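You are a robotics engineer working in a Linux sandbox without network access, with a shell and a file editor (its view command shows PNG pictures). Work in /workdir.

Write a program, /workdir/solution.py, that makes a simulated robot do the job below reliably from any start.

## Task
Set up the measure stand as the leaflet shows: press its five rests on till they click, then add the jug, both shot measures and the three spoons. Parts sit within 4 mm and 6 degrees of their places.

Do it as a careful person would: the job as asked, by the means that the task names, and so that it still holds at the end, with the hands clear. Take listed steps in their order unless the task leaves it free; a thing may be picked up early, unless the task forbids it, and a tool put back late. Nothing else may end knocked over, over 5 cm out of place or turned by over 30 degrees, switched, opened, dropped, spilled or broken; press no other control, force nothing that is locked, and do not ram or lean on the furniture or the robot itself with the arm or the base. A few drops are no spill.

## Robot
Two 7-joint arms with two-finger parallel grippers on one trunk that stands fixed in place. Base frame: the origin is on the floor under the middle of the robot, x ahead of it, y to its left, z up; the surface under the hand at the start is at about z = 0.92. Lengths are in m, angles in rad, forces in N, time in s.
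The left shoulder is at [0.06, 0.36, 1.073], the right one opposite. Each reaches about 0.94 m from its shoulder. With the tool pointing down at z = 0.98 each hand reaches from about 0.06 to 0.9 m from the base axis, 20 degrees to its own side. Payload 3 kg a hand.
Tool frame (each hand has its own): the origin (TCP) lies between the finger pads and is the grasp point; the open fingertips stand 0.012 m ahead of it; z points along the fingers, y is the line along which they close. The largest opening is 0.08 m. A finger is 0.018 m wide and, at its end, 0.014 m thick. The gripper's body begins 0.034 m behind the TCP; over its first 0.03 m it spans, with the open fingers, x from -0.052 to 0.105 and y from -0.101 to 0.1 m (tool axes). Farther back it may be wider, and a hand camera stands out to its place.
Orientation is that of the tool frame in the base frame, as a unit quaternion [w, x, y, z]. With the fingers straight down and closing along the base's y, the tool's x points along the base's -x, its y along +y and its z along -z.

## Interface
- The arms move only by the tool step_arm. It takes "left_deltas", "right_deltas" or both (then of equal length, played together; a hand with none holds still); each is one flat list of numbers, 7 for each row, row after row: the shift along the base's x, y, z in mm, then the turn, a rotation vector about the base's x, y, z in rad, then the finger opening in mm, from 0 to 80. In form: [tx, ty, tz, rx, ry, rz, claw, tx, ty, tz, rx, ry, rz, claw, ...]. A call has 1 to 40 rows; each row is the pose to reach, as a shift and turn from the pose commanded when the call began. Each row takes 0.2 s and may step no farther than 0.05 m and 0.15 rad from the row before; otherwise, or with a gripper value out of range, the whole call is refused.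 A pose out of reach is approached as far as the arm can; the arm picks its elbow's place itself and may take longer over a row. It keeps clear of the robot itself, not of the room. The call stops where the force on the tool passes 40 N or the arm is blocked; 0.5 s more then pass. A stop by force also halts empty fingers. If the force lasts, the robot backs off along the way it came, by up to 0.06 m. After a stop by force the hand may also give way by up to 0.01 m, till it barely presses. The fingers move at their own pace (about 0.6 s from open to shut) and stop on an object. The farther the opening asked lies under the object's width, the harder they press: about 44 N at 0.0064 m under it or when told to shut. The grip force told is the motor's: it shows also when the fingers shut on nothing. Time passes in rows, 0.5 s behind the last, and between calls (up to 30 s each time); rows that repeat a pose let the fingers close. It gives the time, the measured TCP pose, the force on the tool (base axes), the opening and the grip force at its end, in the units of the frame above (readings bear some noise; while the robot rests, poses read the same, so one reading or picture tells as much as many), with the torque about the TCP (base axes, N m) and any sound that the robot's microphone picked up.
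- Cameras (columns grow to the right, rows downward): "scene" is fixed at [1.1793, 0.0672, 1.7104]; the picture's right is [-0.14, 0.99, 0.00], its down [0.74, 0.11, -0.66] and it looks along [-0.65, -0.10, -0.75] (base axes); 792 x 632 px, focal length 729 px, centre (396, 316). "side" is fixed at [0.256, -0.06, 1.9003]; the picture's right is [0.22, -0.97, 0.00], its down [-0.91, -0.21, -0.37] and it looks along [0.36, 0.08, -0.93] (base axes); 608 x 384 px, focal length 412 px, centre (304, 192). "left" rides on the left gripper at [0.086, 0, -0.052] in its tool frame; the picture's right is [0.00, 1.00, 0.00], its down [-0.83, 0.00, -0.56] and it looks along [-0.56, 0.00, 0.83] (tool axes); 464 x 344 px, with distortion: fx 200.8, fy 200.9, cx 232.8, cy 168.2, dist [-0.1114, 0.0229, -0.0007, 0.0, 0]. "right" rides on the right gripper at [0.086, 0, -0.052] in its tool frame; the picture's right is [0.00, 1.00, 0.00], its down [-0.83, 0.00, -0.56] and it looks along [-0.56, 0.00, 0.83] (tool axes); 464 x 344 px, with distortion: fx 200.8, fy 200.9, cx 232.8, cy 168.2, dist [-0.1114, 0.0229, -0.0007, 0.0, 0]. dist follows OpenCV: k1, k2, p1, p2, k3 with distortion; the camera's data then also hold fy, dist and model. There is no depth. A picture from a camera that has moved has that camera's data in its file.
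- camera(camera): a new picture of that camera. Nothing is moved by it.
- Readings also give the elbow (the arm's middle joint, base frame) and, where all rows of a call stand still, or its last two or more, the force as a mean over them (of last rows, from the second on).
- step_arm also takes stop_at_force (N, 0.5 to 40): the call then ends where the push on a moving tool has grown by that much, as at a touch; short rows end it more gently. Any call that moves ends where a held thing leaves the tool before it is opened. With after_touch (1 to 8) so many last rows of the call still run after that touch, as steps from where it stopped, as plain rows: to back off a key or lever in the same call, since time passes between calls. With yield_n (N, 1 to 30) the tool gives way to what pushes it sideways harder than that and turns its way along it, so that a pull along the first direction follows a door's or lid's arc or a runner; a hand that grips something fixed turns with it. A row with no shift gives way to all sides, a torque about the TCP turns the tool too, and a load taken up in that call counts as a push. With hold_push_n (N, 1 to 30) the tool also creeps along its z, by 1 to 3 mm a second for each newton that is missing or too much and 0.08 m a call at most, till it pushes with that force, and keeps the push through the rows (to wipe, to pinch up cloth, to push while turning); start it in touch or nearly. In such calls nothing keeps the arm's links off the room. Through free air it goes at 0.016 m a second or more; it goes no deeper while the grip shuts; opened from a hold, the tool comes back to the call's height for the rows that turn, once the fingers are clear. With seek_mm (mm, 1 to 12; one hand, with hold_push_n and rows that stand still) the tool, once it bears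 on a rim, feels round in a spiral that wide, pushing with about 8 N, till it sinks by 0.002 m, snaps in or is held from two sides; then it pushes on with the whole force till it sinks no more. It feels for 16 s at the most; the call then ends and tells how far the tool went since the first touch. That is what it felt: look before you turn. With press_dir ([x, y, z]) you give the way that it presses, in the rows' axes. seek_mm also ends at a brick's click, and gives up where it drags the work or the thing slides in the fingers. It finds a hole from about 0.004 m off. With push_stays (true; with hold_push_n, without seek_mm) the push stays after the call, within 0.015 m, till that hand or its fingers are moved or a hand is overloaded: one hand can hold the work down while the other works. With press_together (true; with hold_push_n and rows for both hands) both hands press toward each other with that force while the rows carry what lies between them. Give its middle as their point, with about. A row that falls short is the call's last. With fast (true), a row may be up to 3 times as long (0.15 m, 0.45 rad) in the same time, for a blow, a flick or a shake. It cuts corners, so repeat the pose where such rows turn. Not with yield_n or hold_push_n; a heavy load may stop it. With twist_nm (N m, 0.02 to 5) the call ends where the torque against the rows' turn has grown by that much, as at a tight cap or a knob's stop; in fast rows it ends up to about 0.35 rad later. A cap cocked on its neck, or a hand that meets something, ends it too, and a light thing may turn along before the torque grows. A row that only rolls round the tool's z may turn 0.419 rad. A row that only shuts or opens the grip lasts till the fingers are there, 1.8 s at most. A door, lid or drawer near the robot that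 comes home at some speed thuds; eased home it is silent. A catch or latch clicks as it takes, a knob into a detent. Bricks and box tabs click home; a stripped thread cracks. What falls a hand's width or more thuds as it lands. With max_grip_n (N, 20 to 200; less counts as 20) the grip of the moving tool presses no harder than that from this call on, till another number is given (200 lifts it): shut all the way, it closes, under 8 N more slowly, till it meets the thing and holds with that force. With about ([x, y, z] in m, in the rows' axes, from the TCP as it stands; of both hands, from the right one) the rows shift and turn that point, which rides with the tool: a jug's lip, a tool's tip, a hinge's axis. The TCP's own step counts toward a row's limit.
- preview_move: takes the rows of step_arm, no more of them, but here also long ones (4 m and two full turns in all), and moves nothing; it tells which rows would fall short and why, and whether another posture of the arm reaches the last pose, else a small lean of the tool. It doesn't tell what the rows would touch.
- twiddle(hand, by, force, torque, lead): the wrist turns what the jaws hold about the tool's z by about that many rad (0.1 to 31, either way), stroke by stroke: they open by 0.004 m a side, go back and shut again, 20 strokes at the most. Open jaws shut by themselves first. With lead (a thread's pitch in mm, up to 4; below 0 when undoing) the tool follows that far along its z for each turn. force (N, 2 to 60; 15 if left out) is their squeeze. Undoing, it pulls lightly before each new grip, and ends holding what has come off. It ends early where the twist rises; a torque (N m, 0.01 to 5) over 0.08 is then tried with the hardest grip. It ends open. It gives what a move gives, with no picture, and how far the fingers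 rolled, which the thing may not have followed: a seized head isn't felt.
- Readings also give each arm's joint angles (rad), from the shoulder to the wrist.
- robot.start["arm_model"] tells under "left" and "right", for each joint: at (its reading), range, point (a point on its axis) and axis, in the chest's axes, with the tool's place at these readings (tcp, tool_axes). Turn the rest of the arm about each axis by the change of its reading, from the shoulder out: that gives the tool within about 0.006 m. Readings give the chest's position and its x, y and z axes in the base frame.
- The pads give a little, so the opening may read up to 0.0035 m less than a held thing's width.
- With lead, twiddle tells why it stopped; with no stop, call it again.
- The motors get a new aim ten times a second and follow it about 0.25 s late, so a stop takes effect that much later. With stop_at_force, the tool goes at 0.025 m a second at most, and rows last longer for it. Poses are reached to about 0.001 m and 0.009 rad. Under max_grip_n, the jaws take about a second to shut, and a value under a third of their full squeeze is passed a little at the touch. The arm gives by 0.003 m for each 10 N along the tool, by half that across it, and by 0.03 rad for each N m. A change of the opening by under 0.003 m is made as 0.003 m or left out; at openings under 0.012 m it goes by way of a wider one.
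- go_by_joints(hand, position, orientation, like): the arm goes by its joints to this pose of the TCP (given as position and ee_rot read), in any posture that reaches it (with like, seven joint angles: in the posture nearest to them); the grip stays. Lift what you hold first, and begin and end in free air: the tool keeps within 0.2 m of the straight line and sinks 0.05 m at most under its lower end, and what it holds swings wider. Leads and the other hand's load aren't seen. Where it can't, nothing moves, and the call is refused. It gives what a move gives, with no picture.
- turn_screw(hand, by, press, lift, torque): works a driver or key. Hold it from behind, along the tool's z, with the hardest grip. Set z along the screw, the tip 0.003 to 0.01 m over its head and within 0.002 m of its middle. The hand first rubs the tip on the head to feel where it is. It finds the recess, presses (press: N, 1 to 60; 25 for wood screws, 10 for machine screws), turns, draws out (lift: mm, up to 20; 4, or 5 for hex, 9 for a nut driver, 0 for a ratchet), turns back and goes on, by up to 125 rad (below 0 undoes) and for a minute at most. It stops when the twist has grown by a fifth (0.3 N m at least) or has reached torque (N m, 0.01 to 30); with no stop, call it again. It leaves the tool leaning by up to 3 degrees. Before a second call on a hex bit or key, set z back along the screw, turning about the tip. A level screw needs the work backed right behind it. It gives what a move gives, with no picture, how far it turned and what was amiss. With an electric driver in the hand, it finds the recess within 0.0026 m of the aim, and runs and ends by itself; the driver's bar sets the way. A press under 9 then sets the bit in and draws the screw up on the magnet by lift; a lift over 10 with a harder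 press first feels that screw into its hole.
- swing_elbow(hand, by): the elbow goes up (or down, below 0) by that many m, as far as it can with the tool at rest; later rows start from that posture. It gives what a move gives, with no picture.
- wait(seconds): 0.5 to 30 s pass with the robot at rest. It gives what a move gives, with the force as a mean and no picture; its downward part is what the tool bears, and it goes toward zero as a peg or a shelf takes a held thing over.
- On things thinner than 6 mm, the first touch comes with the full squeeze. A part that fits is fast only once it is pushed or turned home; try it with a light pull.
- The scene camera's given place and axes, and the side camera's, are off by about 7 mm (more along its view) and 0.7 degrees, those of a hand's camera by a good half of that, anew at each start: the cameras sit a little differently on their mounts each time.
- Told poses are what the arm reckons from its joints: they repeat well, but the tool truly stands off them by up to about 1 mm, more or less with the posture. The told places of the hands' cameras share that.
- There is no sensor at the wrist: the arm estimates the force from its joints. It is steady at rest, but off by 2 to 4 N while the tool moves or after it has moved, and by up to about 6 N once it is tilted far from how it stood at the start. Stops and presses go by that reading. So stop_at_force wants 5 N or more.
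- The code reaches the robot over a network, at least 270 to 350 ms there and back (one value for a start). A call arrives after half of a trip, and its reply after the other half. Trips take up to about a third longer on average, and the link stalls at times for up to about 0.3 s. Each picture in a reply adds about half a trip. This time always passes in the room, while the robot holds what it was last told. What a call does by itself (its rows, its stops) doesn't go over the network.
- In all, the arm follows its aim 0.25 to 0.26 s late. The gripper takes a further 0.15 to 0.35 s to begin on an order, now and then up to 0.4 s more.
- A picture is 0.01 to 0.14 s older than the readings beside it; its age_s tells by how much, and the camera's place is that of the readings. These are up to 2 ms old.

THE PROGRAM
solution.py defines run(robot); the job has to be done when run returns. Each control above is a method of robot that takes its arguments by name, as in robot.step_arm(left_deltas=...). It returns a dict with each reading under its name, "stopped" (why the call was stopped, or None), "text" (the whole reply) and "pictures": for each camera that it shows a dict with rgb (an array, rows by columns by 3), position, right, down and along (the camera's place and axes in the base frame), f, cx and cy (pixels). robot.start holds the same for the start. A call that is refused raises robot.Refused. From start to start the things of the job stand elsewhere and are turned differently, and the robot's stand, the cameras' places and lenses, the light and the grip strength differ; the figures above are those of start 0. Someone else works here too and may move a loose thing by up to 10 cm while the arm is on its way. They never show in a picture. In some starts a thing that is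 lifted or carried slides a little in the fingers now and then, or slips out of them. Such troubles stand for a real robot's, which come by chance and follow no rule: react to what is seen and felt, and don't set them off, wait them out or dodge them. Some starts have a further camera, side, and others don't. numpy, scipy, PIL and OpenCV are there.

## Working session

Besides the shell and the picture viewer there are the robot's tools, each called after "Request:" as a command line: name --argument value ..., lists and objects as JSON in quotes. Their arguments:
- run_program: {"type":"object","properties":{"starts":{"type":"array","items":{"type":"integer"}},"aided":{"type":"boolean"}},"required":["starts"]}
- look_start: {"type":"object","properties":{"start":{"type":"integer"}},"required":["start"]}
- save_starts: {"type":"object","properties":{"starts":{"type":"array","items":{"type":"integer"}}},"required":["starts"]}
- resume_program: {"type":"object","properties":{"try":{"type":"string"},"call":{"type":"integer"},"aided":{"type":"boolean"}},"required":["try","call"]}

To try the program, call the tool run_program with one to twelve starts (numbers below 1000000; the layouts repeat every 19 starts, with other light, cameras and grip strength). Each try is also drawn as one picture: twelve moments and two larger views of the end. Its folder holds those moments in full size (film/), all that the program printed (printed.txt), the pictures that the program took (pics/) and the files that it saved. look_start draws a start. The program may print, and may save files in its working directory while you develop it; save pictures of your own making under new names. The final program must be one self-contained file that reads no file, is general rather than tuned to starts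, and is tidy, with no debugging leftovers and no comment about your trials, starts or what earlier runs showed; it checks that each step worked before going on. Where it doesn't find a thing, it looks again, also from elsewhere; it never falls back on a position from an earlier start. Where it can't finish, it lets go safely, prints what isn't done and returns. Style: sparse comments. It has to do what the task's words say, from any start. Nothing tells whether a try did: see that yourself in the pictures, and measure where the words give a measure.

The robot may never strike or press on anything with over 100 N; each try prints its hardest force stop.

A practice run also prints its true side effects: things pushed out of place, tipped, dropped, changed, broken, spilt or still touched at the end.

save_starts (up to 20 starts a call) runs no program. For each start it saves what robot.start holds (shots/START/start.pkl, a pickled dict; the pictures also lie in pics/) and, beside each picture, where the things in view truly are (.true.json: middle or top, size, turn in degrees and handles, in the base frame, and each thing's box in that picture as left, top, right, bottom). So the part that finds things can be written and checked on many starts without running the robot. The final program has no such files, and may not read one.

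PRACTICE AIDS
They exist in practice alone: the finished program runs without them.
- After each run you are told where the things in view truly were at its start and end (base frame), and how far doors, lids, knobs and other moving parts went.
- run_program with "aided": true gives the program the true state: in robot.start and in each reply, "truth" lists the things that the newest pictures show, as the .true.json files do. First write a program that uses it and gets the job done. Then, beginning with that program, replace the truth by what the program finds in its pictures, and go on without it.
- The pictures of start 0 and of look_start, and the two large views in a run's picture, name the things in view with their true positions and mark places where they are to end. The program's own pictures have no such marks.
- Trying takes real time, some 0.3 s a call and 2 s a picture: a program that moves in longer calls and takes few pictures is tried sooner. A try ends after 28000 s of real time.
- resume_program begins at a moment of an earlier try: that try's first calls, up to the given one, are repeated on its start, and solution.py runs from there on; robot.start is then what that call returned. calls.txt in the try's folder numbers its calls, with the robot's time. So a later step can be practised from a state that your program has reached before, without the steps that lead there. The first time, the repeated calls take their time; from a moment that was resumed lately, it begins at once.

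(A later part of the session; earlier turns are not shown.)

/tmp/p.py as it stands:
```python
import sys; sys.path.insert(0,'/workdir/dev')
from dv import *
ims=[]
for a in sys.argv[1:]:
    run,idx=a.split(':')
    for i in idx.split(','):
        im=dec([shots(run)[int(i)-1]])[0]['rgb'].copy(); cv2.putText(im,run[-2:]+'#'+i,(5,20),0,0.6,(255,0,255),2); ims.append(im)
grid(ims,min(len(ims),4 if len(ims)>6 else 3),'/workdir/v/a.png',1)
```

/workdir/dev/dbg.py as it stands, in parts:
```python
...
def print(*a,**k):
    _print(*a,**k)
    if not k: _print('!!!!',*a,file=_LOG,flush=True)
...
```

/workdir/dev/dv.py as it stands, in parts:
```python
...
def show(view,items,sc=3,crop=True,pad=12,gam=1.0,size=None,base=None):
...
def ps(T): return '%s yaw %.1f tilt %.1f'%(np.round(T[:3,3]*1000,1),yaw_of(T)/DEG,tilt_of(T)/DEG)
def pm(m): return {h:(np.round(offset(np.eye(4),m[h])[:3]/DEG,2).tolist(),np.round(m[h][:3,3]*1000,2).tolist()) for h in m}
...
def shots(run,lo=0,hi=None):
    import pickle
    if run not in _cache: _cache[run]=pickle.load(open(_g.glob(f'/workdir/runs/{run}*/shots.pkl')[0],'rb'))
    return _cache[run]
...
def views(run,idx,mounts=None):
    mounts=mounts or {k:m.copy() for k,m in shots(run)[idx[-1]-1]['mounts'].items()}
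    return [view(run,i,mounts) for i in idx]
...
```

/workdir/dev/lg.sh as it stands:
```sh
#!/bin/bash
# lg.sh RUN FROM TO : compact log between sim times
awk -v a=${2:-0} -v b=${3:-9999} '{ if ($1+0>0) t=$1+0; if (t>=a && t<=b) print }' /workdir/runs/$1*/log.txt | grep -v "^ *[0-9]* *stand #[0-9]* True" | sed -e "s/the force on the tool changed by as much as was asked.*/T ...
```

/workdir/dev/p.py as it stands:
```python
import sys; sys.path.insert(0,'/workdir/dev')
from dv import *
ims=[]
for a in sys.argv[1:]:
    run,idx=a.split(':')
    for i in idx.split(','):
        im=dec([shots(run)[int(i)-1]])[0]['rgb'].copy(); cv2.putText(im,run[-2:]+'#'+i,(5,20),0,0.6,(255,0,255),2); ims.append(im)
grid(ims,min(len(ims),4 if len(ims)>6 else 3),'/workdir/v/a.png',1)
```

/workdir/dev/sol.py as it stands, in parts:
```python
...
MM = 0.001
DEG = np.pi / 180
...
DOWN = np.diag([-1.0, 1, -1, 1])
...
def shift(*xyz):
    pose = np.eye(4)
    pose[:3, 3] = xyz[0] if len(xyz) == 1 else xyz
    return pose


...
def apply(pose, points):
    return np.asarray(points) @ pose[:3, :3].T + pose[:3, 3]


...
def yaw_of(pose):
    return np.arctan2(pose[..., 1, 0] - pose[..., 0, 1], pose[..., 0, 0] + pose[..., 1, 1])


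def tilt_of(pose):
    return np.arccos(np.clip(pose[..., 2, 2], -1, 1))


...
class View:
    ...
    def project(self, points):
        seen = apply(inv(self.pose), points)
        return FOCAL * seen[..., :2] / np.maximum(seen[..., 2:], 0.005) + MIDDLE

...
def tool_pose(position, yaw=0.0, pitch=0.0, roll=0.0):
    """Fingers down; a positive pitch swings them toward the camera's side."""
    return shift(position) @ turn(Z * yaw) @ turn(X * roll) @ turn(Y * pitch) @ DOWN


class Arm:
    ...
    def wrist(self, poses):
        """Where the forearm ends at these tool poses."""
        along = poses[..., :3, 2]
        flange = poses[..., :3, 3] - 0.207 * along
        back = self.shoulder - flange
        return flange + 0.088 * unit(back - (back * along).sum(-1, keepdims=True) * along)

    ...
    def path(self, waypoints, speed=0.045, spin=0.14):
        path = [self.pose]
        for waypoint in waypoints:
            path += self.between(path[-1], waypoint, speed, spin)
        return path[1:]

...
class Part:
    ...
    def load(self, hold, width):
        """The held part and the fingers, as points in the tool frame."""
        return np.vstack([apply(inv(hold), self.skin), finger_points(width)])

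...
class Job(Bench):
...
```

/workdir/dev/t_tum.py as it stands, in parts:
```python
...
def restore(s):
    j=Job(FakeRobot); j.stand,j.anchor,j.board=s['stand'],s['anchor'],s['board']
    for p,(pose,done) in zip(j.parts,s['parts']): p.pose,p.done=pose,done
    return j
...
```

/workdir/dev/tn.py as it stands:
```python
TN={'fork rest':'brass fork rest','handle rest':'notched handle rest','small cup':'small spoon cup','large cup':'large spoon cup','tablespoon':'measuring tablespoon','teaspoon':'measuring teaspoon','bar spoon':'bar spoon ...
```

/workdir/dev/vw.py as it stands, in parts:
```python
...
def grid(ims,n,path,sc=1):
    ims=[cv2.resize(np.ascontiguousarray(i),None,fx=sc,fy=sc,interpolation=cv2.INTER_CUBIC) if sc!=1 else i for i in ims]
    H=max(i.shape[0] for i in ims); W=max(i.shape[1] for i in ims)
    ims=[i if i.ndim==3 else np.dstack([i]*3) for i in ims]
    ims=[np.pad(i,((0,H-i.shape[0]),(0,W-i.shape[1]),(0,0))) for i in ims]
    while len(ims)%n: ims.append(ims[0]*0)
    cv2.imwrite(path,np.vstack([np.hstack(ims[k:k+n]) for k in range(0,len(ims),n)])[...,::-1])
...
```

```bash
cd /workdir && grep -h PREVIEW runs/015*/log.txt | sed -e 's/.*PREVIEW//' | cut -c1-330 | awk '{print}' | sort | uniq | head -20
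```

```text
 left (-322.6 -7.7 23.7 y-108.7 t55.7) 15 ['left hand would fall short: row 14 (row 14: the arm would meet the other arm; short by 0.002 m and 0.052 rad; another posture of the arm reaches the last pose)']
 left (-324.5 -6.8 23.7 y-123.7 t55.8) 12 ['left hand would fall short: row 12 (row 12: the arm would meet the other arm; short by 0.021 m and 0.035 rad; no clear posture reaches the last pose from here; it does with the tool turned by [0.087, 0.122, 0.209] rad about the base axes)']
 left (-324.5 -6.8 23.7 y-123.7 t55.8) 14 ['left hand would fall short: row 13, 14 (row 13: the arm would meet the other arm; short by 0.001 m and 0.052 rad; no clear posture reaches the last pose from here; it does with the tool turned by [0.087, 0.122, 0.209] rad about the base axes)']
 left (-326.1 -5.4 23.7 y-138.7 t55.8) 15 ['left hand would fall short: row 14, 15 (row 14: the arm would meet the other arm; short by 0.003 m and 0.157 rad; no clear posture reaches the last pose from here; it does with the tool turned by [-0.192, 0.07, -0.157] rad about the base axes)']
 left (-327.9 -206.1 42.1 y-141.2 t68.2) 15 ['left hand would fall short: row 13, 14, 15 (row 13: the arm would meet the other arm; short by 0.001 m and 0.052 rad; no clear posture reaches the last pose from here; it does with the tool turned by [0.122, -0.367, -0.349] rad about the base axes)']
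 left (-329.2 -203.9 42.1 y-156.3 t68.2) 15 ['left hand would fall short: row 13, 14, 15 (row 13: the arm would meet the other arm; short by 0.004 m and 0.244 rad; no clear posture reaches the last pose from here; it does with the tool turned by [0.035, -0.401, -0.349] rad about the base axes)']
 left (-329.9 -201.4 42.1 y-171.3 t68.3) 14 ['left hand would fall short: row 13, 14 (row 13: the arm would meet the other arm; short by 0.007 m and 0.419 rad; no clear posture reaches the last pose from here; it does with the tool turned by [-0.035, -0.192, -0.175] rad about the base axes)']
 left (-341.0 -219.2 27.6 y-107.1 t1.5) 7 ['left hand would fall short: row 2, 3, 4, 5 (row 2: the arm would meet the other arm; short by 0.002 m and 0.367 rad; another posture of the arm reaches the last pose)']
 left (-347.3 -226.5 43.4 y-137.2 t58.2) 13 ['left hand would fall short: row 12, 13 (row 12: the arm would meet the other arm; short by 0.026 m and 0.297 rad; no clear posture reaches the last pose from here; it does with the tool turned by [-0.401, 0.14, -0.314] rad about the base axes)']
 left (-348.8 -224.5 43.4 y-152.2 t58.2) 14 ['left hand would fall short: row 12, 13, 14 (row 12: the arm would meet the other arm; short by 0.008 m and 0.07 rad; no clear posture reaches the last pose from here; it does with the tool turned by [-0.122, 0.227, 0.0] rad about the base axes)']
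 left (-349.7 -222.1 43.4 y-167.3 t58.3) 14 ['left hand would fall short: row 13, 14 (row 13: the arm would meet the other arm; short by 0.018 m and 0.209 rad; no clear posture reaches the last pose from here; it does with the tool turned by [-0.105, -0.401, -0.314] rad about the base axes)']
 left (-349.9 -219.6 43.4 y177.7 t58.3) 15 ['left hand would fall short: row 13, 14, 15 (row 13: the arm would meet the other arm; short by 0.006 m and 0.07 rad; no clear posture reaches the last pose from here; it does with the tool turned by [-0.105, -0.175, -0.157] rad about the base axes)']
 right (-302.1 88.1 23.3 y104.8 t53.9) 15 ['right hand would fall short: row 14, 15 (row 14: the arm would meet the other arm; short by 0.017 m and 0.157 rad; another posture of the arm reaches the last pose)']
 right (-302.1 88.1 23.3 y104.8 t53.9) 18 ['right hand would fall short: row 17, 18 (row 17: the arm would meet the other arm; short by 0.017 m and 0.157 rad; another posture of the arm reaches the last pose)']
 right (-304.2 87.2 23.3 y119.8 t53.9) 19 ['right hand would fall short: row 17 (row 17: the arm would meet the other arm; short by 0.005 m and 0.349 rad; another posture of the arm reaches the last pose)']
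```

```bash
cd /workdir && W=200 dev/lg.sh 015_start54 875 1000 | head -14; python3 - <<'E'
import sys; sys.path.insert(0,'dev')
from dv import *
S=shots('015_start54')
for i in range(99,113):
    s=S[i]; print(i+1,s['hand'],s['tag'],np.round(s['tcp']*1000), 'yaw %.0f'%(yaw_of(np.block([[s['R'],np.zeros((3,1))],[0,0,0,1]])@DOWN)/DEG))
print(ps(S[-1]['stand']))
E
ls runs/015_start54/film
```

```text
 875 ex? handle rest r #101 0.82 (-229.2 -173.2 6.8 y96.5 t75.2) err[0, 0, -1] ty-180.0 tt75 
 875 search #101 board (-175.2 -128.7 -5.3 y-0.9 t0.1) ha sm la ta te ba si do ju
 875 MOVE handle rest r c1.6 (-213.2 -188.6 22.4 y98.3 t14.9) -> (-297.4 -177.8 18.0 y98.3 t0.3) w34/46 r0
 924 ex handle rest l #106 0.91 (-316.8 -160.6 6.6 y98.0 t90.6) err[0, 1, 1] ty-171.0 tt90 
 935 UNWIND left [-0.4 -0.7 -0.2  2.3 -0.1  1.5 -0.5]
 937   -> [-0.6 -0.7  0.   2.3  0.   1.5 -0.6]
 937 MOVE handle rest l c0.2 (-302.3 -140.4 13.4 y-82.1 t0.6) -> (-322.5 -182.2 14.0 y-82.1 t0.3) w34/46 r0
 967     . l {sf: 6} (-322.9 -181.9 13.6 y-81.9 t0.0) F [-1.0, 1.2, -1.7] TOUCH
 980 ex handle rest l #111 0.91 (-337.1 -202.0 6.3 y98.6 t90.9) err[0, 0, 1] ty-171.0 tt90 
 980   PREVIEW left (-329.9 -201.4 42.1 y-171.3 t68.3) 14 ['left hand would fall short: row 13, 14 (row 13: the arm would meet the other arm; short by 0.007 m and 0.419 rad; no clear posture reaches t
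 992 UNWIND left [-0.  -0.7 -0.4  2.3 -0.2  1.5 -0.3]
 994   -> [-0.6 -0.7  0.   2.3  0.   1.5 -0.6]
!!!! The handle rest: the left arm cannot go that way
 994   PREVIEW left (-329.9 -201.4 42.1 y-171.3 t68.3) 14 ['left hand would fall short: row 13, 14 (row 13: the arm would meet the other arm; short by 0.007 m and 0.419 rad; no clear posture reaches t
100 right examine:handle rest [ 513. -221. 1020.] yaw 0
101 right examine:handle rest [ 436. -172. 1019.] yaw -0
102 right approach:handle rest [ 479. -189.  979.] yaw 99
103 right check_hold:handle rest [ 394. -180.  958.] yaw 99
104 left examine:handle rest [ 427. -111. 1016.] yaw 0
105 left examine:handle rest [ 426. -212. 1015.] yaw -0
106 left examine:handle rest [ 349. -162. 1017.] yaw -0
107 left approach:handle rest [ 388. -143.  970.] yaw -81
108 left check_hold:handle rest [ 369. -185.  955.] yaw -81
109 left examine:handle rest [ 407. -153. 1017.] yaw -0
110 left examine:handle rest [ 407. -252. 1015.] yaw -0
111 left examine:handle rest [ 330. -202. 1016.] yaw 0
112 left approach:handle rest [ 395. -198.  973.] yaw -171
113 left check_hold:handle rest [ 364. -202.  985.] yaw 175
[688.    2.9 920.1] yaw 0.9 tilt 0.3
00_0s.png
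01_43s.png
02_90s.png
03_118s.png
04_210s.png
05_290s.png
06_403s.png
07_553s.png
08_761s.png
09_895s.png
10_1045s.png
11_1180s.png
```

View /workdir/runs/015_start54/film.png

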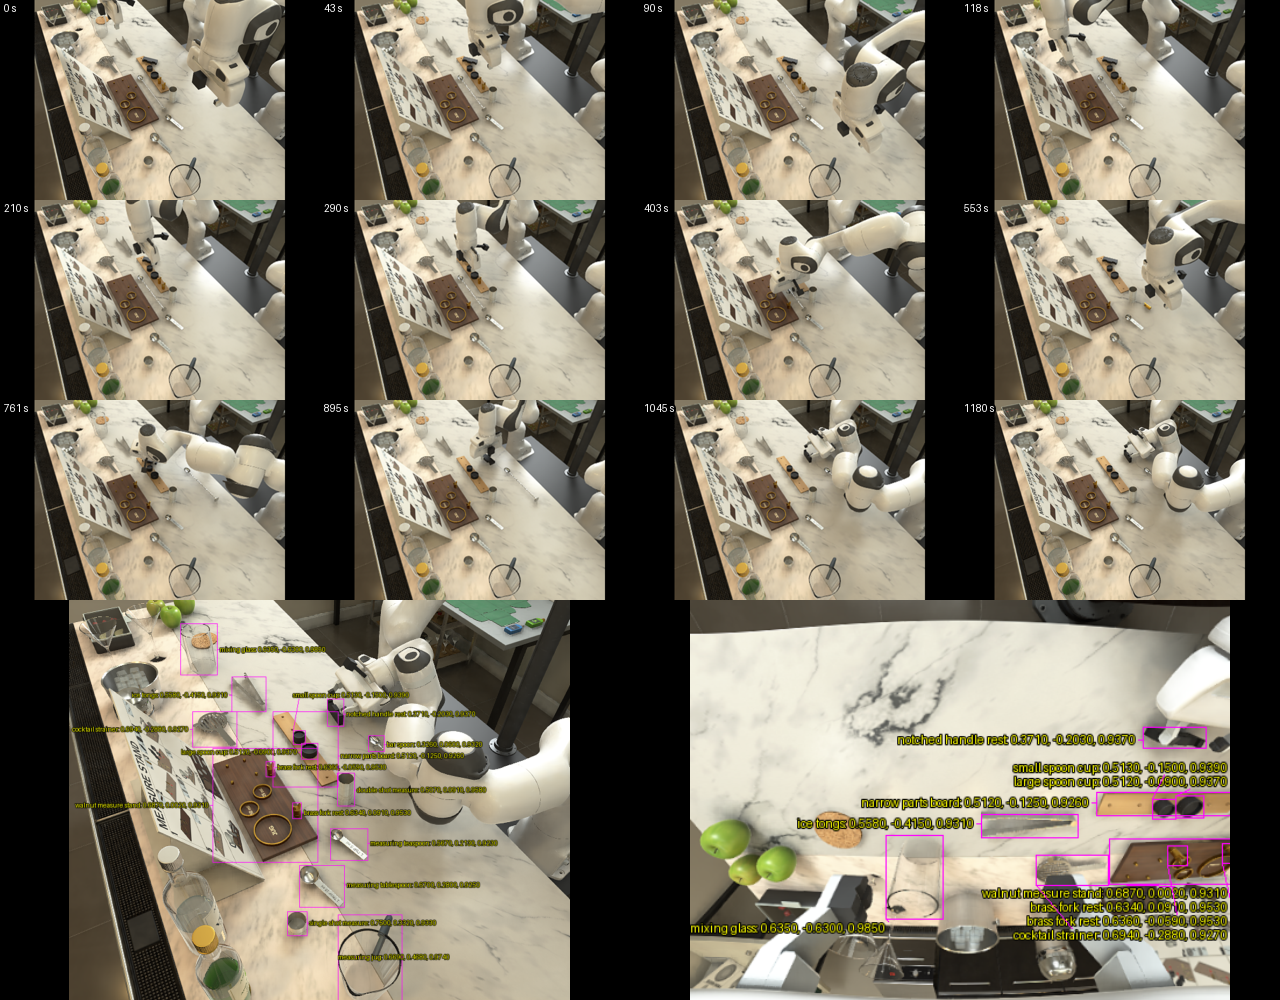

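```bash
cd /workdir && for s in 55 57 59; do echo == $s; W=150 dev/lg.sh 015_start$s | grep -v SENSE | grep -B9 -A3 -m1 "no room"; done; echo == 52; W=140 dev/lg.sh 015_start52 | grep -v "TOUCH\|search" | sed -n '5,62p'
```

```text
== 55
 973 FINAL tablespoon r c6.7 (-36.2 238.9 22.3 y98.1 t17.0) -> (34.8 -102.6 52.3 y91.7 t19.9) w15/24 r0
 994     . r {} (16.1 -12.1 95.5 y93.5 t18.4) F [1.6, -0.7, -1.5] the held thing left the tool; the commanded pose is now the measured o  
 994 FELL tablespoon (19.5 -46.0 68.4 y1.4 t3.1)
 994 LOSE tablespoon 0.70
!!!! The tablespoon: it slipped out of the fingers
 997 MISSING tablespoon ['tablespoon']
1044   tumbled tablespoon #122 0 0.53 (-3.9 -16.7 38.8 y2.4 t167.7) err[14, -44, 0] ty-89.0 tt18 1s
1044 ex? tablespoon r #122 0.53 (-4.9 -13.9 39.0 y3.9 t167.7) err[14, -44, 0] ty-89.0 tt18 
1044 search #122 board (-177.7 -125.2 -1.6 y-0.6 t0.4) ta te ba si do ju
!!!! The tablespoon: there is no room to take hold of it
1060   tumbled tablespoon #125 0 0.51 (-5.6 -10.9 41.1 y117.5 t170.9) err[14, -44, 1] ty-89.0 tt18 1s
1060 ex tablespoon r #125 0.52 (-4.9 -13.7 39.1 y7.6 t168.2) err[14, -44, 0] ty-89.0 tt18 
!!!! The tablespoon: there is no room to take hold of it
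== 57
 412 FINAL tablespoon r c6.7 (-40.2 243.5 22.6 y101.8 t16.8) -> (34.8 -102.6 52.3 y91.7 t19.9) w15/24 r0
 429 DROP injected
 433 FELL tablespoon (37.5 -134.9 55.0 y0.1 t0.2)
 433 LOSE tablespoon 0.68
!!!! The tablespoon: it slipped out of the fingers
 436 MISSING tablespoon ['tablespoon']
 461   tumbled tablespoon #68 0 0.55 (43.0 23.8 39.0 y-33.1 t170.2) err[23, 69, 10] ty-55.0 tt11 1s
 461 ex? tablespoon r #68 0.55 (43.4 23.7 39.1 y-31.8 t170.1) err[23, 69, 10] ty-55.0 tt11 
 461 search #68 board (-174.9 -138.0 -1.1 y-2.4 t0.2) ta te ba si do ju
!!!! The tablespoon: there is no room to take hold of it
 473   tumbled tablespoon #71 0 0.54 (43.6 23.6 38.8 y-25.7 t169.4) err[25, 69, 9] ty-55.0 tt11 1s
 473 ex tablespoon r #71 0.55 (43.3 23.6 39.1 y-34.7 t170.2) err[23, 69, 10] ty-55.0 tt11 
!!!! The tablespoon: there is no room to take hold of it
== 59
 618   down [ 0.7 -0.1  6.1]
 630 LOSE tablespoon 0.36
 630 ex tablespoon l #79 0.36 None  
 630 MISSING tablespoon ['tablespoon']
 677   tumbled tablespoon #86 0 0.44 (37.9 28.0 43.0 y-102.0 t178.2) err[19, 161, -7] ty-91.0 tt32 1s
 677 ex? tablespoon l #86 0.45 None  
 687   tumbled tablespoon #89 0 0.51 (-3.9 -11.4 35.5 y109.0 t169.9) err[-3, 96, -20] ty-91.0 tt32 1s
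 687 ex? tablespoon l #89 0.51 (-3.8 -11.3 35.5 y108.6 t169.7) err[-3, 96, -20] ty-91.0 tt32 
 687 search #89 board (-176.4 -124.7 -1.3 y-0.1 t0.4) ta te ba si do ju
!!!! The tablespoon: there is no room to take hold of it
 702   tumbled tablespoon #92 0 0.49 (-3.9 -12.9 35.6 y39.9 t169.5) err[-3, 95, -19] ty-91.0 tt32 1s
 702 LOSE tablespoon 0.49
 702 ex tablespoon l #92 0.49 None  
== 52
 162 MOVE fork rest l c1.6 (-243.4 87.1 14.7 y-0.4 t10.0) -> (-330.7 0.1 15.8 y-0.4 t8.1) w17/29 r1
 213 ex fork rest r #34 0.77 (-338.4 0.4 6.8 y82.1 t89.3) err[0, 0, 0] ty89.0 tt90 
 213 MOVE fork rest r c6.0 (-316.4 0.2 17.0 y179.6 t31.0) -> (-329.7 0.1 23.3 y179.6 t54.4) w17/29 r4
 272 ex fork rest l #39 0.82 (-321.5 0.6 -0.3 y83.4 t0.2) err[0, 0, 0] ty174.0 tt0 
 272 FINAL fork rest l c0.3 (-321.6 0.6 38.6 y-96.6 t0.2) -> (-52.0 90.0 52.9 y0.0 t0.0) w6/18 r0
 295 DROP injected
 300 FELL fork rest (-52.5 89.7 41.8 y179.9 t0.2)
 300 LOSE fork rest 0.82
!!!! The fork rest: it slipped out of the fingers
 303 MISSING fork rest ['fork rest']
 326   tumbled fork rest #47 0 0.69 (-142.8 63.1 7.7 y128.6 t84.9) err[0, 0, 1] ty-125.0 tt86 1s
 326 ex? fork rest l #47 0.69 (-142.8 63.1 7.7 y128.6 t84.9) err[0, 0, 1] ty-125.0 tt86 
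 352 ex double measure r #50 0.74 (-168.3 95.7 -1.5 y-1.0 t0.3) err[0, -1, -1] ty-77.0 tt0 
 352 MOVE double measure r c0.1 (-168.0 95.9 60.8 y107.4 t0.3) -> (-340.0 -20.0 62.3 y107.4 t0.0) w37/50 r0
 404 LOSE fork rest 0.14
 404 ex bar spoon r #55 0.60 (-96.8 -13.0 10.5 y-5.4 t1.5) err[0, -1, -2] ty-95.0 tt0 
 404 MISSING fork rest ['fork rest']
 438 ex? fork rest l #62 0.66 (-117.7 71.7 9.0 y105.3 t85.0) err[0, 1, 1] ty-143.0 tt86 
 448 MOVE bar spoon r c0.5 (-96.3 -8.1 15.6 y84.6 t1.5) -> (-299.5 185.0 15.2 y84.6 t1.3) w4/18 r0
 493 ex bar spoon r #67 0.60 (-299.8 179.4 9.9 y-5.4 t1.6) err[0, -1, -3] ty-95.0 tt0 
 493 MOVE bar spoon r c0.6 (-299.4 184.2 15.0 y84.6 t1.6) -> (-319.5 205.0 15.1 y84.6 t1.3) w4/18 r0
 548 ex teaspoon l #72 0.70 (-128.6 236.1 2.2 y-24.1 t8.4) err[0, 0, 0] ty-114.0 tt9 
 548 MOVE teaspoon l c0.9 (-116.6 262.3 17.0 y-114.2 t3.7) -> (-182.6 234.2 16.4 y-114.2 t1.7) w15/24 r1
 605 ex teaspoon r #77 0.62 (-195.5 207.8 1.1 y-25.1 t8.9) err[0, -1, -1] ty-114.0 tt9 
 605 MOVE teaspoon r c0.8 (-183.6 234.2 15.8 y65.0 t3.5) -> (-182.8 234.0 15.3 y65.0 t2.9) w15/24 r0
 643 ex teaspoon r #82 0.63 (-194.8 207.3 1.0 y-25.0 t8.9) err[0, -1, -1] ty-114.0 tt9 
 643 MOVE teaspoon r c0.8 (-183.0 233.8 15.7 y65.1 t3.7) -> (-182.8 234.0 15.3 y65.1 t2.9) w15/24 r0
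 687 ex teaspoon r #87 0.62 (-195.4 207.3 1.5 y-25.5 t9.2) err[0, -1, -1] ty-115.0 tt9 
 687 MOVE teaspoon r c0.8 (-183.4 233.7 16.0 y64.7 t3.6) -> (-182.8 234.1 15.3 y64.7 t2.9) w15/24 r0
 728 ex teaspoon r #92 0.63 (-196.0 208.2 1.3 y-26.0 t8.7) err[0, -1, -1] ty-115.0 tt9 
 728 MOVE teaspoon r c0.8 (-183.5 234.3 16.0 y64.1 t3.4) -> (-182.9 234.1 15.3 y64.1 t2.9) w15/24 r0
 765 ex teaspoon r #97 0.63 (-195.1 209.1 1.3 y-26.0 t8.9) err[-1, -1, -1] ty-115.0 tt9 
 765 MOVE teaspoon r c0.8 (-182.7 235.3 15.9 y64.1 t3.4) -> (-182.9 234.1 15.3 y64.1 t2.9) w15/24 r0
 787   held #99 gap 14.2 0.41/0.57 err[0, 0, -1] ty-115.0 tt9 SLID t32 err[-2, -5, -7] ty-115.0 tt9
 787 ASIDE teaspoon (-196.7 205.3 29.9 y-25.7 t32.1)
 793   down [0.5 0.8 5.6]
!!!! The fork rest: it slid in the fingers
 809   tumbled teaspoon #102 0 0.68 (-210.9 153.0 1.3 y-24.6 t9.4) err[0, -1, -1] ty-114.0 tt9 1s
 809 ex teaspoon r #102 0.68 (-210.9 153.0 1.3 y-24.6 t9.4) err[0, -1, -1] ty-114.0 tt9 
 809 MOVE teaspoon r c1.4 (-199.4 179.9 16.8 y65.6 t3.9) -> (-202.9 173.6 16.7 y65.6 t0.7) w15/24 r2
 855   tumbled teaspoon #107 0 0.68 (-214.2 148.3 1.4 y-24.5 t8.8) err[0, -1, -1] ty-114.0 tt9 1s
 855 ex teaspoon r #107 0.68 (-214.3 148.4 1.5 y-24.7 t9.0) err[0, -1, -1] ty-114.0 tt9 
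 855 MOVE teaspoon r c0.7 (-202.3 174.8 16.1 y65.4 t3.1) -> (-202.7 174.1 15.7 y65.4 t2.5) w15/24 r0
 906   tumbled teaspoon #112 0 0.68 (-214.3 148.4 1.7 y-24.6 t9.0) err[0, -1, 0] ty-114.0 tt9 1s
 906 ex teaspoon r #112 0.68 (-214.3 148.5 1.6 y-25.3 t9.3) err[0, -1, -1] ty-114.0 tt9 
 906 MOVE teaspoon r c0.7 (-202.2 175.0 16.1 y64.8 t3.0) -> (-202.7 174.3 16.4 y64.8 t1.8) w15/24 r1
 943   tumbled teaspoon #117 0 0.68 (-215.2 148.5 1.6 y-26.2 t9.5) err[0, 0, -1] ty-115.0 tt9 1s
 943 ex teaspoon r #117 0.68 (-215.2 148.5 1.6 y-26.2 t9.5) err[0, 0, -1] ty-115.0 tt9 
 943 MOVE teaspoon r c0.7 (-202.7 174.8 16.0 y63.9 t3.0) -> (-202.8 174.4 16.7 y63.9 t1.5) w15/24 r1
 986   tumbled teaspoon #122 0 0.69 (-216.1 147.9 2.1 y-26.3 t9.0) err[-1, -1, 0] ty-115.0 tt9 1s
 986 ex teaspoon r #122 0.69 (-216.1 147.9 2.1 y-26.3 t9.0) err[-1, -1, 0] ty-115.0 tt9 
 986 MOVE teaspoon r c0.7 (-203.2 173.9 16.6 y63.7 t3.0) -> (-202.9 174.1 15.4 y63.7 t2.8) w15/24 r0
1034   tumbled teaspoon #127 0 0.70 (-216.2 148.5 1.8 y-26.8 t9.0) err[-1, -1, 0] ty-116.0 tt9 1s
1034 ex teaspoon r #127 0.70 (-216.2 148.5 1.8 y-26.8 t9.0) err[-1, -1, 0] ty-116.0 tt9 
1034 MOVE teaspoon r c0.7 (-203.3 174.4 16.3 y63.3 t3.0) -> (-202.9 174.2 15.7 y63.2 t2.5) w15/24 r0
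1077   tumbled teaspoon #132 0 0.69 (-215.1 148.9 1.8 y-26.9 t8.9) err[-1, -1, 0] ty-116.0 tt9 1s
1077 ex teaspoon r #132 0.70 (-215.3 148.9 1.8 y-26.9 t8.8) err[-1, -1, 0] ty-116.0 tt9 
1077 MOVE teaspoon r c0.7 (-202.1 174.7 16.5 y63.1 t3.2) -> (-203.0 174.2 15.6 y63.1 t2.6) w15/24 r0
```

```bash
cd /workdir && W=150 dev/lg.sh 015_start59 500 632; python3 dev/p.py 015_start59:75,76,77,78,79 015_start55:120
```

```text
 518     . r {sf: 7} (-9.0 -135.1 39.1 y9.3 t0.2) F [0.8, 0.0, 1.5] TOUCH
 522     . r {hp: 12} (-8.9 -135.0 39.0 y9.3 t0.2) F [-3.6, -1.6, 12.5]   
 526     . r {hp: 30, seek: 4} (-10.6 -135.7 30.7 y9.8 t2.7) F [-0.8, 1.8, 0.8] SANK snap [[-0.0017, -0.0007, -0.0082]]
 526   pressed [-0.8 -0.7 -0.3] 0.8
 539 ex large cup r #69 0.62 (-175.6 -90.7 7.3 y-3.7 t1.5) err[-1, 0, -1] ty-90.0 tt0 
 539 FINAL large cup r c1.6 (-176.0 -90.6 23.8 y68.3 t1.5) -> (37.3 -135.0 30.5 y-2.9 t0.0) w43/56 r0
 569     . r {hp: 30} (37.7 -135.0 28.5 y-2.7 t0.8) F [-7.5, -4.5, 29.4]  snap 
 570   pressed [ 0.4  0.  -2. ] 19.1
 594 ex tablespoon l #74 0.69 (-62.7 206.2 1.2 y-3.4 t12.0) err[1, 0, -1] ty-93.0 tt12 
 594 FINAL tablespoon l c10.1 (-63.2 244.0 22.8 y-93.5 t29.0) -> (34.8 -102.6 52.3 y-91.7 t19.9) w15/24 r0
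 618     . l {sf: 6} (35.5 -102.7 58.4 y-91.8 t19.5) F [-1.3, 0.2, 0.8] TOUCH
 618   down [ 0.7 -0.1  6.1]
 630 LOSE tablespoon 0.36
 630 ex tablespoon l #79 0.36 None  
 630 MISSING tablespoon ['tablespoon']
```

View /workdir/v/a.png

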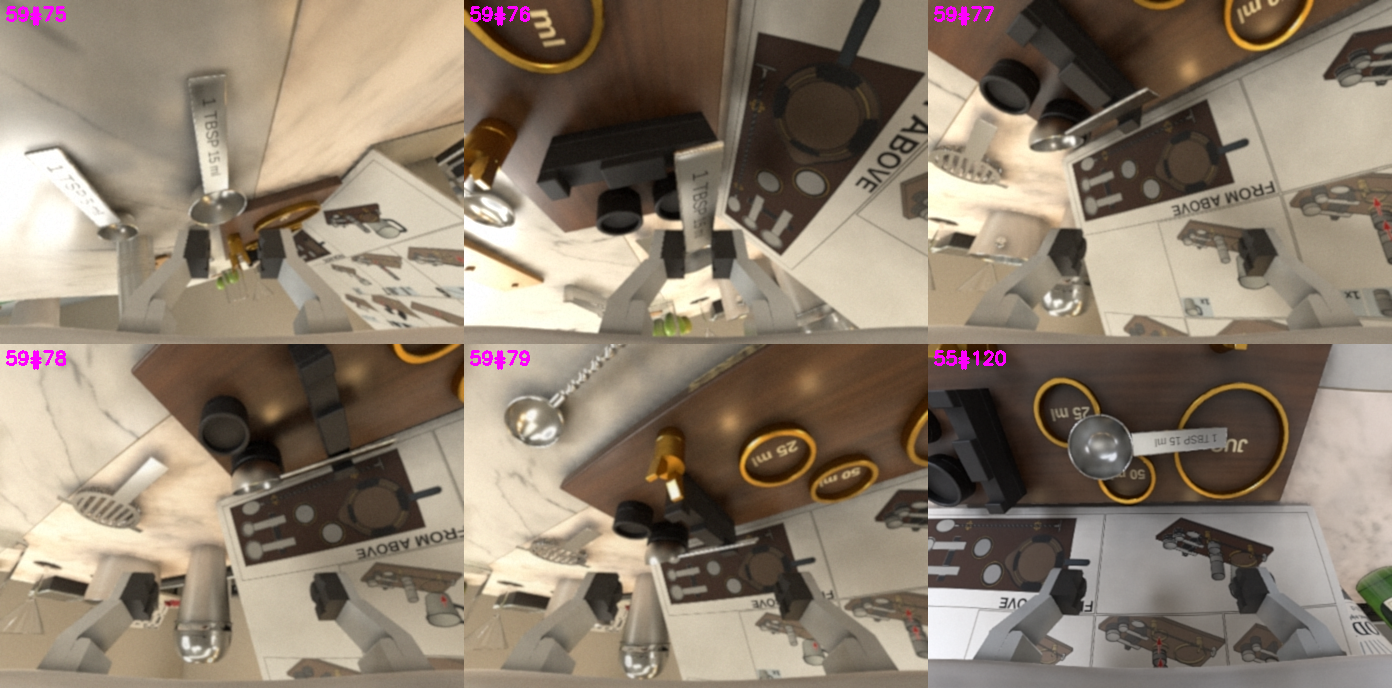

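```bash
cd /workdir && python3 - <<'E'
import sys; sys.path.insert(0,'dev')
from dv import *
S=shots('015_start59')
for i in (74,75,76,77,79):
    s=S[i-1]
    print(i,ps(s['stand']),[(t['name'][:16],t['centre'],t['yaw'],t['tilt']) for t in s['truth'] if 'tablesp' in t['name'] or 'walnut' in t['name'] or 'large' in t['name']], np.round(s['tcp']*1000,1),s['gap'])
print(pm(S[-1]['mounts']))
E
grep -h "FINAL tablespoon" -A4 runs/01[345]*/log.txt | grep "FINAL\|ex.* tables\|down" | sed -e 's/examine/ex/' | cut -c1-130 | head -70
```

```text
74 [736.1   2.2 920.3] yaw 0.4 tilt 0.2 [('walnut measure s', [0.738, 0.0, 0.931], -90.0, 0), ('measuring tables', [0.673, 0.244, 0.925], -93.0, 12), ('large spoon cup', [0.775, -0.135, 0.943], -162.0, 0)] [ 632.3  244.2 1010.9] 0.0796
75 [736.1   2.2 920.3] yaw 0.4 tilt 0.2 [('walnut measure s', [0.738, 0.0, 0.931], -90.0, 0), ('measuring tables', [0.673, 0.244, 0.925], -93.0, 12), ('large spoon cup', [0.775, -0.135, 0.943], -162.0, 0)] [671.1 245.7 978.4] 0.0242
76 [736.1   2.2 920.3] yaw 0.4 tilt 0.2 [('walnut measure s', [0.738, 0.0, 0.931], -90.0, 0), ('measuring tables', [0.774, -0.098, 0.985], -90.0, 5), ('large spoon cup', [0.775, -0.135, 0.943], -162.0, 0)] [ 771.4 -100.2 1003.9] 0.013
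77 [738.3   1.1 920.3] yaw 0.5 tilt 0.1 [('walnut measure s', [0.738, 0.0, 0.931], -90.0, 0), ('measuring tables', [0.769, -0.099, 0.959], -91.0, 32), ('large spoon cup', [0.775, -0.135, 0.943], -162.0, 0)] [ 801.6  -56.3 1049.2] 0.08
79 [738.3   1.1 920.3] yaw 0.5 tilt 0.1 [('walnut measure s', [0.738, 0.0, 0.931], -90.0, 0), ('measuring tables', [0.769, -0.099, 0.959], -91.0, 32), ('large spoon cup', [0.775, -0.135, 0.943], -162.0, 0)] [ 715.2  -60.1 1018.4] 0.08
{'right': ([0.02, 0.3, 0.05], [-3.83, -1.0, -3.6]), 'left': ([0.17, -0.16, -0.01], [-0.17, 1.13, 1.04])}
 639 FINAL tablespoon r c7.5 (-302.8 301.0 21.8 y99.5 t17.6) -> (35.0 -102.6 51.6 y90.8 t17.1) w15/24
 674 ex tablespoon r #86 0.22 None  
 597 FINAL tablespoon r c6.6 (-321.3 161.8 24.5 y90.6 t16.8) -> (34.8 -102.6 52.3 y91.7 t19.9) w15/24
 626   down [ 0.3 -0.2 -0.1] F [ 1.8 -2.5  5.5]
 532 FINAL tablespoon r c6.8 (9.9 262.2 21.9 y119.6 t15.5) -> (34.8 -102.6 52.3 y91.7 t19.9) w15/24
 559   down [0.3 0.4 0.2] F [-1.1 -2.8  6.2]
 762 FINAL tablespoon r c7.0 (-77.6 264.0 20.8 y93.4 t16.2) -> (35.3 -102.6 50.6 y91.7 t19.9) w15/24
 787   down [0.5 0.2 0.8] F [ 0.2 -0.2 -0.4]
 572 FINAL tablespoon l c6.5 (-4.0 260.0 23.0 y-98.6 t18.3) -> (35.0 -102.6 51.6 y-89.2 t17.1) w15/24
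 598   down [-0.2  0.7 -0.6] F [-1.   0.8  0.7]
 586 FINAL tablespoon l c7.4 (16.6 227.6 22.9 y-66.5 t18.5) -> (35.0 -102.6 51.6 y-89.2 t17.1) w15/24
 618   down [ 0.4 -0.7 -0.2] F [-0.3 -1.8  0.3]
 662 FINAL tablespoon r c5.5 (-57.7 223.8 22.0 y96.9 t18.1) -> (35.0 -102.6 51.6 y90.8 t17.1) w15/24
 694   down [0.8 0.6 0.8] F [ 2.9 -0.2  2.6]
 512 FINAL tablespoon r c6.5 (-25.1 250.5 21.9 y119.0 t15.7) -> (35.0 -102.6 51.6 y90.8 t17.1) w15/24
 545   down [ 0.4  0.8 -0.8] F [0.6 1.7 1.7]
 868 FINAL tablespoon r c6.7 (3.0 281.1 22.3 y125.4 t15.3) -> (34.8 -102.6 52.3 y91.7 t19.9) w15/24 r0
 910 ex tablespoon r #115 0.78 (37.9 -134.4 23.5 y-0.8 t1.0) err[0, 1, -1] ty-90.0 tt0 astray 1.3 1.3
1279 FINAL tablespoon r c6.8 (-40.6 225.5 22.0 y95.4 t16.5) -> (34.8 -102.6 52.3 y91.7 t19.9) w15/24 r0
1321 ex tablespoon r #180 0.77 (36.0 -134.4 23.9 y-0.4 t1.1) err[-1, 1, -1] ty-90.0 tt0 astray 1.2 1.2
1600 FINAL tablespoon r c6.7 (-65.6 228.1 22.0 y101.4 t16.7) -> (34.8 -102.6 52.3 y91.7 t19.9) w15/24 r0
1641 ex tablespoon r #211 0.75 (36.8 -135.1 23.9 y-0.4 t0.9) err[0, 0, -1] ty-89.0 tt0 astray 0.3 1.0
 610 FINAL tablespoon r c6.6 (-43.1 235.2 22.2 y92.6 t16.5) -> (34.8 -102.6 52.3 y91.7 t19.9) w15/24 r0
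 655 ex tablespoon r #84 0.77 (38.8 -136.3 23.8 y0.4 t1.2) err[-1, 1, -1] ty-89.0 tt0 astray 1.6 1.3
 973 FINAL tablespoon r c6.7 (-36.2 238.9 22.3 y98.1 t17.0) -> (34.8 -102.6 52.3 y91.7 t19.9) w15/24 r0
 462 FINAL tablespoon l c6.2 (-54.9 245.3 21.8 y-92.2 t16.7) -> (35.3 -102.6 50.6 y-88.3 t19.9) w15/24 r0
 509 ex tablespoon l #66 0.74 (37.1 -135.2 23.5 y-0.1 t0.4) err[0, 0, 1] ty-88.0 tt0 astray 0.2 0.4
 412 FINAL tablespoon r c6.7 (-40.2 243.5 22.6 y101.8 t16.8) -> (34.8 -102.6 52.3 y91.7 t19.9) w15/24 r0
 989 FINAL tablespoon l c6.2 (-67.2 265.1 22.2 y-84.8 t20.3) -> (34.2 -102.6 52.1 y-87.9 t23.2) w15/24 r0
1036 ex tablespoon l #112 0.68 (38.7 -135.5 24.0 y0.8 t0.5) err[0, 1, 0] ty-89.0 tt0 astray 1.0 0.9
 594 FINAL tablespoon l c10.1 (-63.2 244.0 22.8 y-93.5 t29.0) -> (34.8 -102.6 52.3 y-91.7 t19.9) w15/24 r0
 618   down [ 0.7 -0.1  6.1]
```

```bash
cd /workdir && grep "SENSE" runs/015*/log.txt | sed -e 's/runs.015_start//; s/.log.txt//' | awk '{k=$1 $4 $5 $NF; if (c[k]++<2) print}' | tr -s ' ' | tr '\n' ';'; echo; grep -h "FLIP\|MODE flip" runs/015*/log.txt | sort | uniq -c; for s in 53 56 58; do W=140 dev/lg.sh 015_start$s | grep -A3 "FINAL bar" | grep "ex bar\|FINAL bar"; done
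```

```text
48: 813 SENSE large cup #104 19;48:1241 SENSE single measure #155 0;48:1253 SENSE single measure #158 0;48:1264 SENSE single measure #161 0;48:1276 SENSE single measure #164 0;48:1287 SENSE single measure #167 0;48:1299 SENSE single measure #170 0;48:1310 SENSE single measure #173 0;48:1321 SENSE single measure #176 0;48:1333 SENSE single measure #179 0;48:1344 SENSE single measure #182 0;48:1355 SENSE single measure #185 0;48:1408 SENSE single measure #192 0;48:1420 SENSE single measure #195 0;48:1432 SENSE single measure #198 0;48:1444 SENSE single measure #201 0;48:1456 SENSE single measure #204 0;48:1468 SENSE single measure #207 0;48:1479 SENSE single measure #210 0;48:1490 SENSE single measure #213 0;48:1502 SENSE single measure #216 0;48:1514 SENSE single measure #219 0;48:1525 SENSE single measure #222 0;48:1536 SENSE single measure #225 0;48:1548 SENSE single measure #228 0;48:1559 SENSE single measure #231 0;48:1570 SENSE single measure #234 0;48:1582 SENSE single measure #237 0;48:1593 SENSE single measure #240 0;50:1188 SENSE small cup #165 0;51: 946 SENSE small cup #116 0;51:1233 SENSE large cup #173 None;51:1302 SENSE large cup #178 None;51:1378 SENSE large cup #183 None;51:1450 SENSE large cup #188 180;51:1508 SENSE large cup #193 0;51:1551 SENSE large cup #200 0;51:2188 SENSE double measure #281 0;53: 254 SENSE double measure #39 180;53: 981 SENSE double measure #124 0;55: 260 SENSE double measure #39 180;58: 265 SENSE large cup #39 180;58: 934 SENSE large cup #102 0;
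      5  116 FLIP failed Trouble('no flip plan')
      3  116 MODE flip
      1  117 FLIP failed Trouble('no flip plan')
      2  117 MODE flip
      2  170 FLIP failed Trouble('no flip plan')
      1  170 MODE flip
      1  254 FLIP failed Trouble('no flip plan')
 717 FINAL bar spoon r c3.4 (-95.0 -21.9 16.5 y87.1 t6.9) -> (-49.9 4.0 45.9 y91.4 t21.5) w4/18 r0
 762 ex bar spoon r #100 0.77 (-52.6 -0.4 40.8 y-0.1 t20.0) err[-1, 0, -4] ty-90.0 tt2 astray 0.9 20.0
 762 FINAL bar spoon r c1.9 (-50.8 4.6 45.5 y89.9 t20.0) -> (-52.0 4.0 45.1 y90.0 t0.0) w4/18 r0
 797 ex bar spoon r #105 0.76 (-52.1 -1.0 41.7 y0.1 t0.3) err[0, 0, -3] ty-90.0 tt18 astray 0.8 0.3
 576 FINAL bar spoon l c2.3 (-97.4 -13.4 16.3 y-92.5 t7.1) -> (-49.9 4.0 45.9 y-88.6 t21.5) w4/18 r0
 620 ex bar spoon l #82 0.78 (-53.2 -2.2 40.7 y-0.2 t20.0) err[0, 0, -2] ty-89.0 tt2 astray 1.7 20.0
 620 FINAL bar spoon l c1.9 (-51.5 2.8 45.4 y-90.2 t20.0) -> (-52.0 4.0 45.1 y-90.0 t0.0) w4/18 r0
 662 ex bar spoon l #87 0.79 (-52.2 -1.4 41.1 y-0.0 t0.1) err[0, 0, -2] ty-88.0 tt2 astray 0.7 0.1
1126 FINAL bar spoon l c3.1 (-97.6 -8.5 15.7 y-88.7 t1.1) -> (-50.3 29.0 44.8 y-90.0 t20.0) w4/18 r0
1168 ex bar spoon l #128 0.72 (-52.8 -0.5 41.0 y-0.2 t20.1) err[0, 0, -3] ty-90.0 tt2 astray 1.0 20.1
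1168 FINAL bar spoon l c1.8 (-51.0 4.5 45.7 y-90.2 t20.1) -> (-52.0 4.0 45.1 y-90.0 t0.0) w4/18 r0
1216 ex bar spoon l #133 0.71 (-51.9 -1.5 41.3 y0.1 t0.2) err[1, 0, -2] ty-90.0 tt19 astray 0.8 0.2
```

```bash
cd /workdir && cat > dev/t_sense.py <<'E'
import sys,glob,re; sys.path.insert(0,'/workdir/dev'); sys.path.insert(0,'/workdir')
from t_tum import *
def items(run,i,k):
    V=views(run,[i-2,i-1,i]); j=restore(shots(run)[i]); part=j.parts[k]
    return V,j,part
if __name__=='__main__':
    ims=[]
    for run,i,k in [('015_start51',188,4),('015_start58',39,4),('015_start58',102,4),('015_start50',165,3),('015_start53',39,9),('015_start55',39,9),('015_start53',124,9),('015_start48',147,8)]:
        V,j,part=items(run,i,k)
        for v in V:
            im=show(v,[],crop=False,sc=1,gam=0.6); uv=v.project(apply(part.pose,part.shape.corners)); a=np.maximum(uv.min(0).astype(int)-8,0); b=uv.max(0).astype(int)+8
            im=im[a[1]:b[1],a[0]:b[0]]; s=200/max(im.shape[:2]); im=cv2.resize(im,None,fx=s,fy=s,interpolation=cv2.INTER_CUBIC); ims.append(im)
    grid(ims,6,'/workdir/v/a.png',1)
E
OMP_NUM_THREADS=1 python3 dev/t_sense.py
```

```text
(no output)
```

View /workdir/v/a.png

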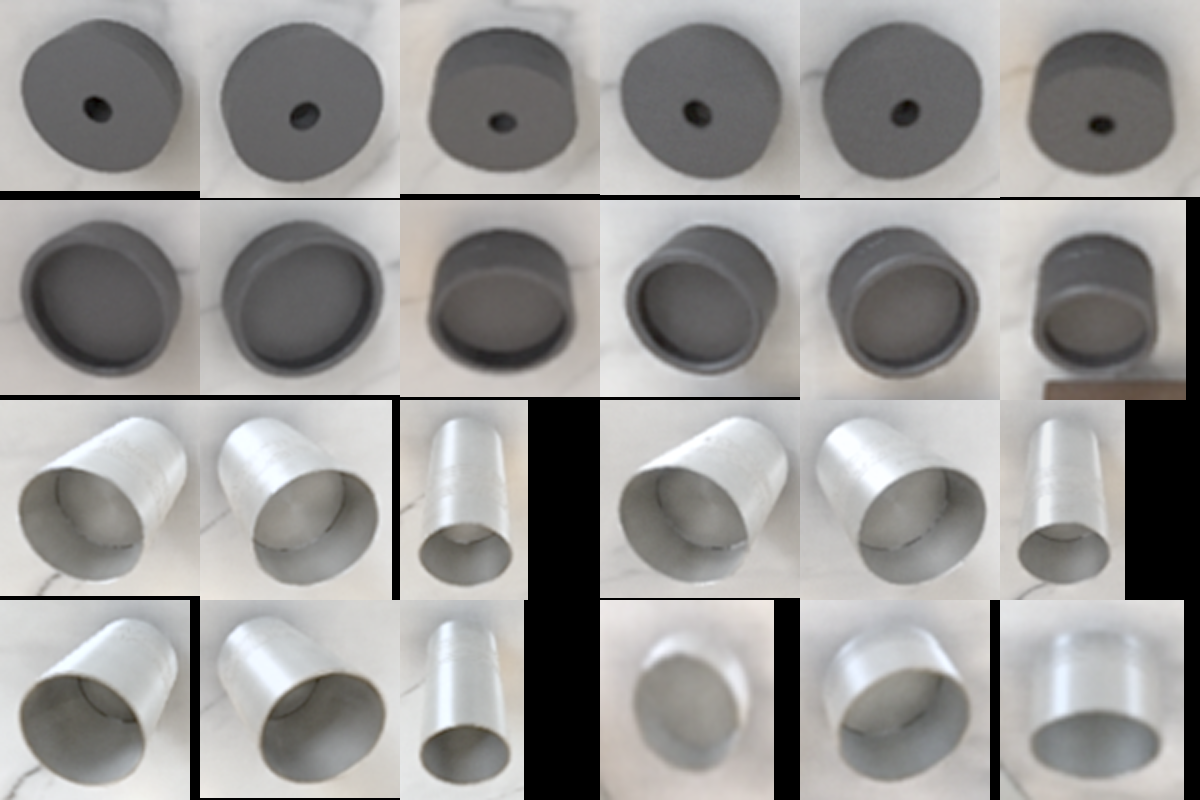

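```bash
cd /workdir
python3 - <<'E'
import sys,glob,re; sys.path.insert(0,'dev'); sys.path.insert(0,'.')
from t_tum import *
j=Job(FakeRobot); A=j.rig.arms; print(A['left'].shoulder,A['right'].shoulder)
rows=[]
for f in sorted(glob.glob('runs/01[345]*/shots.pkl')):
    S=pickle.load(open(f,'rb'))
    for i,s in enumerate(S):
        T=np.eye(4); T[:3,:3]=s['R']; T[:3,3]=s['tcp']; a=A[s['hand']]; o=A['left' if s['hand']=='right' else 'right']
        w=a.wrist(T); fl=T[:3,3]-0.207*T[:3,2]
        rows.append((np.linalg.norm((w-o.shoulder)[:2]),np.linalg.norm((fl-o.shoulder)[:2]),f[5:16],i+1,s['hand'],np.round(w*1000),round(tilt_of(T@DOWN)/DEG)))
for r in sorted(rows,key=first)[:14]: print('%.3f %.3f'%r[:2],*r[2:])
st=shift(0.688,0.003,0.92)
for h,p,y,t in [('left',(-322.6,-7.7,23.7),-108.7,55.7),('left',(-324.5,-6.8,23.7),-123.7,55.8),('left',(-327.9,-206,42),-141,68),('left',(-349.9,-219.6,43),177.7,58),('right',(-302,88,23),104.8,54),('right',(-304,87,23),119.8,54),('left',(-341,-219,27),-107,1)]:
    T=tool_pose(apply(st,np.array(p)*MM),y*DEG,t*DEG); a=A[h]; o=A['left' if h=='right' else 'right']; w=a.wrist(T); fl=T[:3,3]-0.207*T[:3,2]
    print(h,np.round(w*1000),'%.3f %.3f'%(np.linalg.norm((w-o.shoulder)[:2]),np.linalg.norm((fl-o.shoulder)[:2])))
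E
```

```text
[0.059972 0.360088 1.0732  ] [ 0.059828 -0.359912  1.0732  ]
0.165 0.205 015_start50 149 left [ 204. -280. 1130.] 58
0.207 0.241 015_start58 79 right [ 237.  252. 1157.] 55
0.220 0.256 015_start49 35 left [ 257. -262. 1109.] 55
0.227 0.257 015_start55 61 left [ 249. -234. 1136.] 55
0.232 0.276 013_start46 46 left [ 265. -253. 1119.] 58
0.232 0.255 015_start54 79 right [ 262.  246. 1099.] 55
0.237 0.263 015_start58 49 right [ 245.  212. 1132.] 54
0.240 0.267 013_start45 59 left [ 229. -190. 1125.] 63
0.263 0.220 015_start52 67 right [ 212.  145. 1288.] 0
0.263 0.234 015_start51 85 left [ 186. -129. 1102.] 54
0.275 0.201 015_start54 91 left [ 175. -110. 1087.] 55
0.275 0.201 015_start54 92 left [ 175. -110. 1087.] 55
0.275 0.201 015_start54 93 left [ 175. -110. 1087.] 55
0.282 0.338 015_start53 116 right [ 310.  231. 1093.] 67
left [ 248. -118. 1098.] 0.306 0.317
left [ 211.  -86. 1087.] 0.313 0.299
left [ 163. -252. 1058.] 0.149 0.155
left [ 161. -122. 1064.] 0.258 0.182
right [ 282.  205. 1107.] 0.271 0.303
right [ 243.  177. 1095.] 0.259 0.271
left [ 307. -141. 1155.] 0.330 0.319
```

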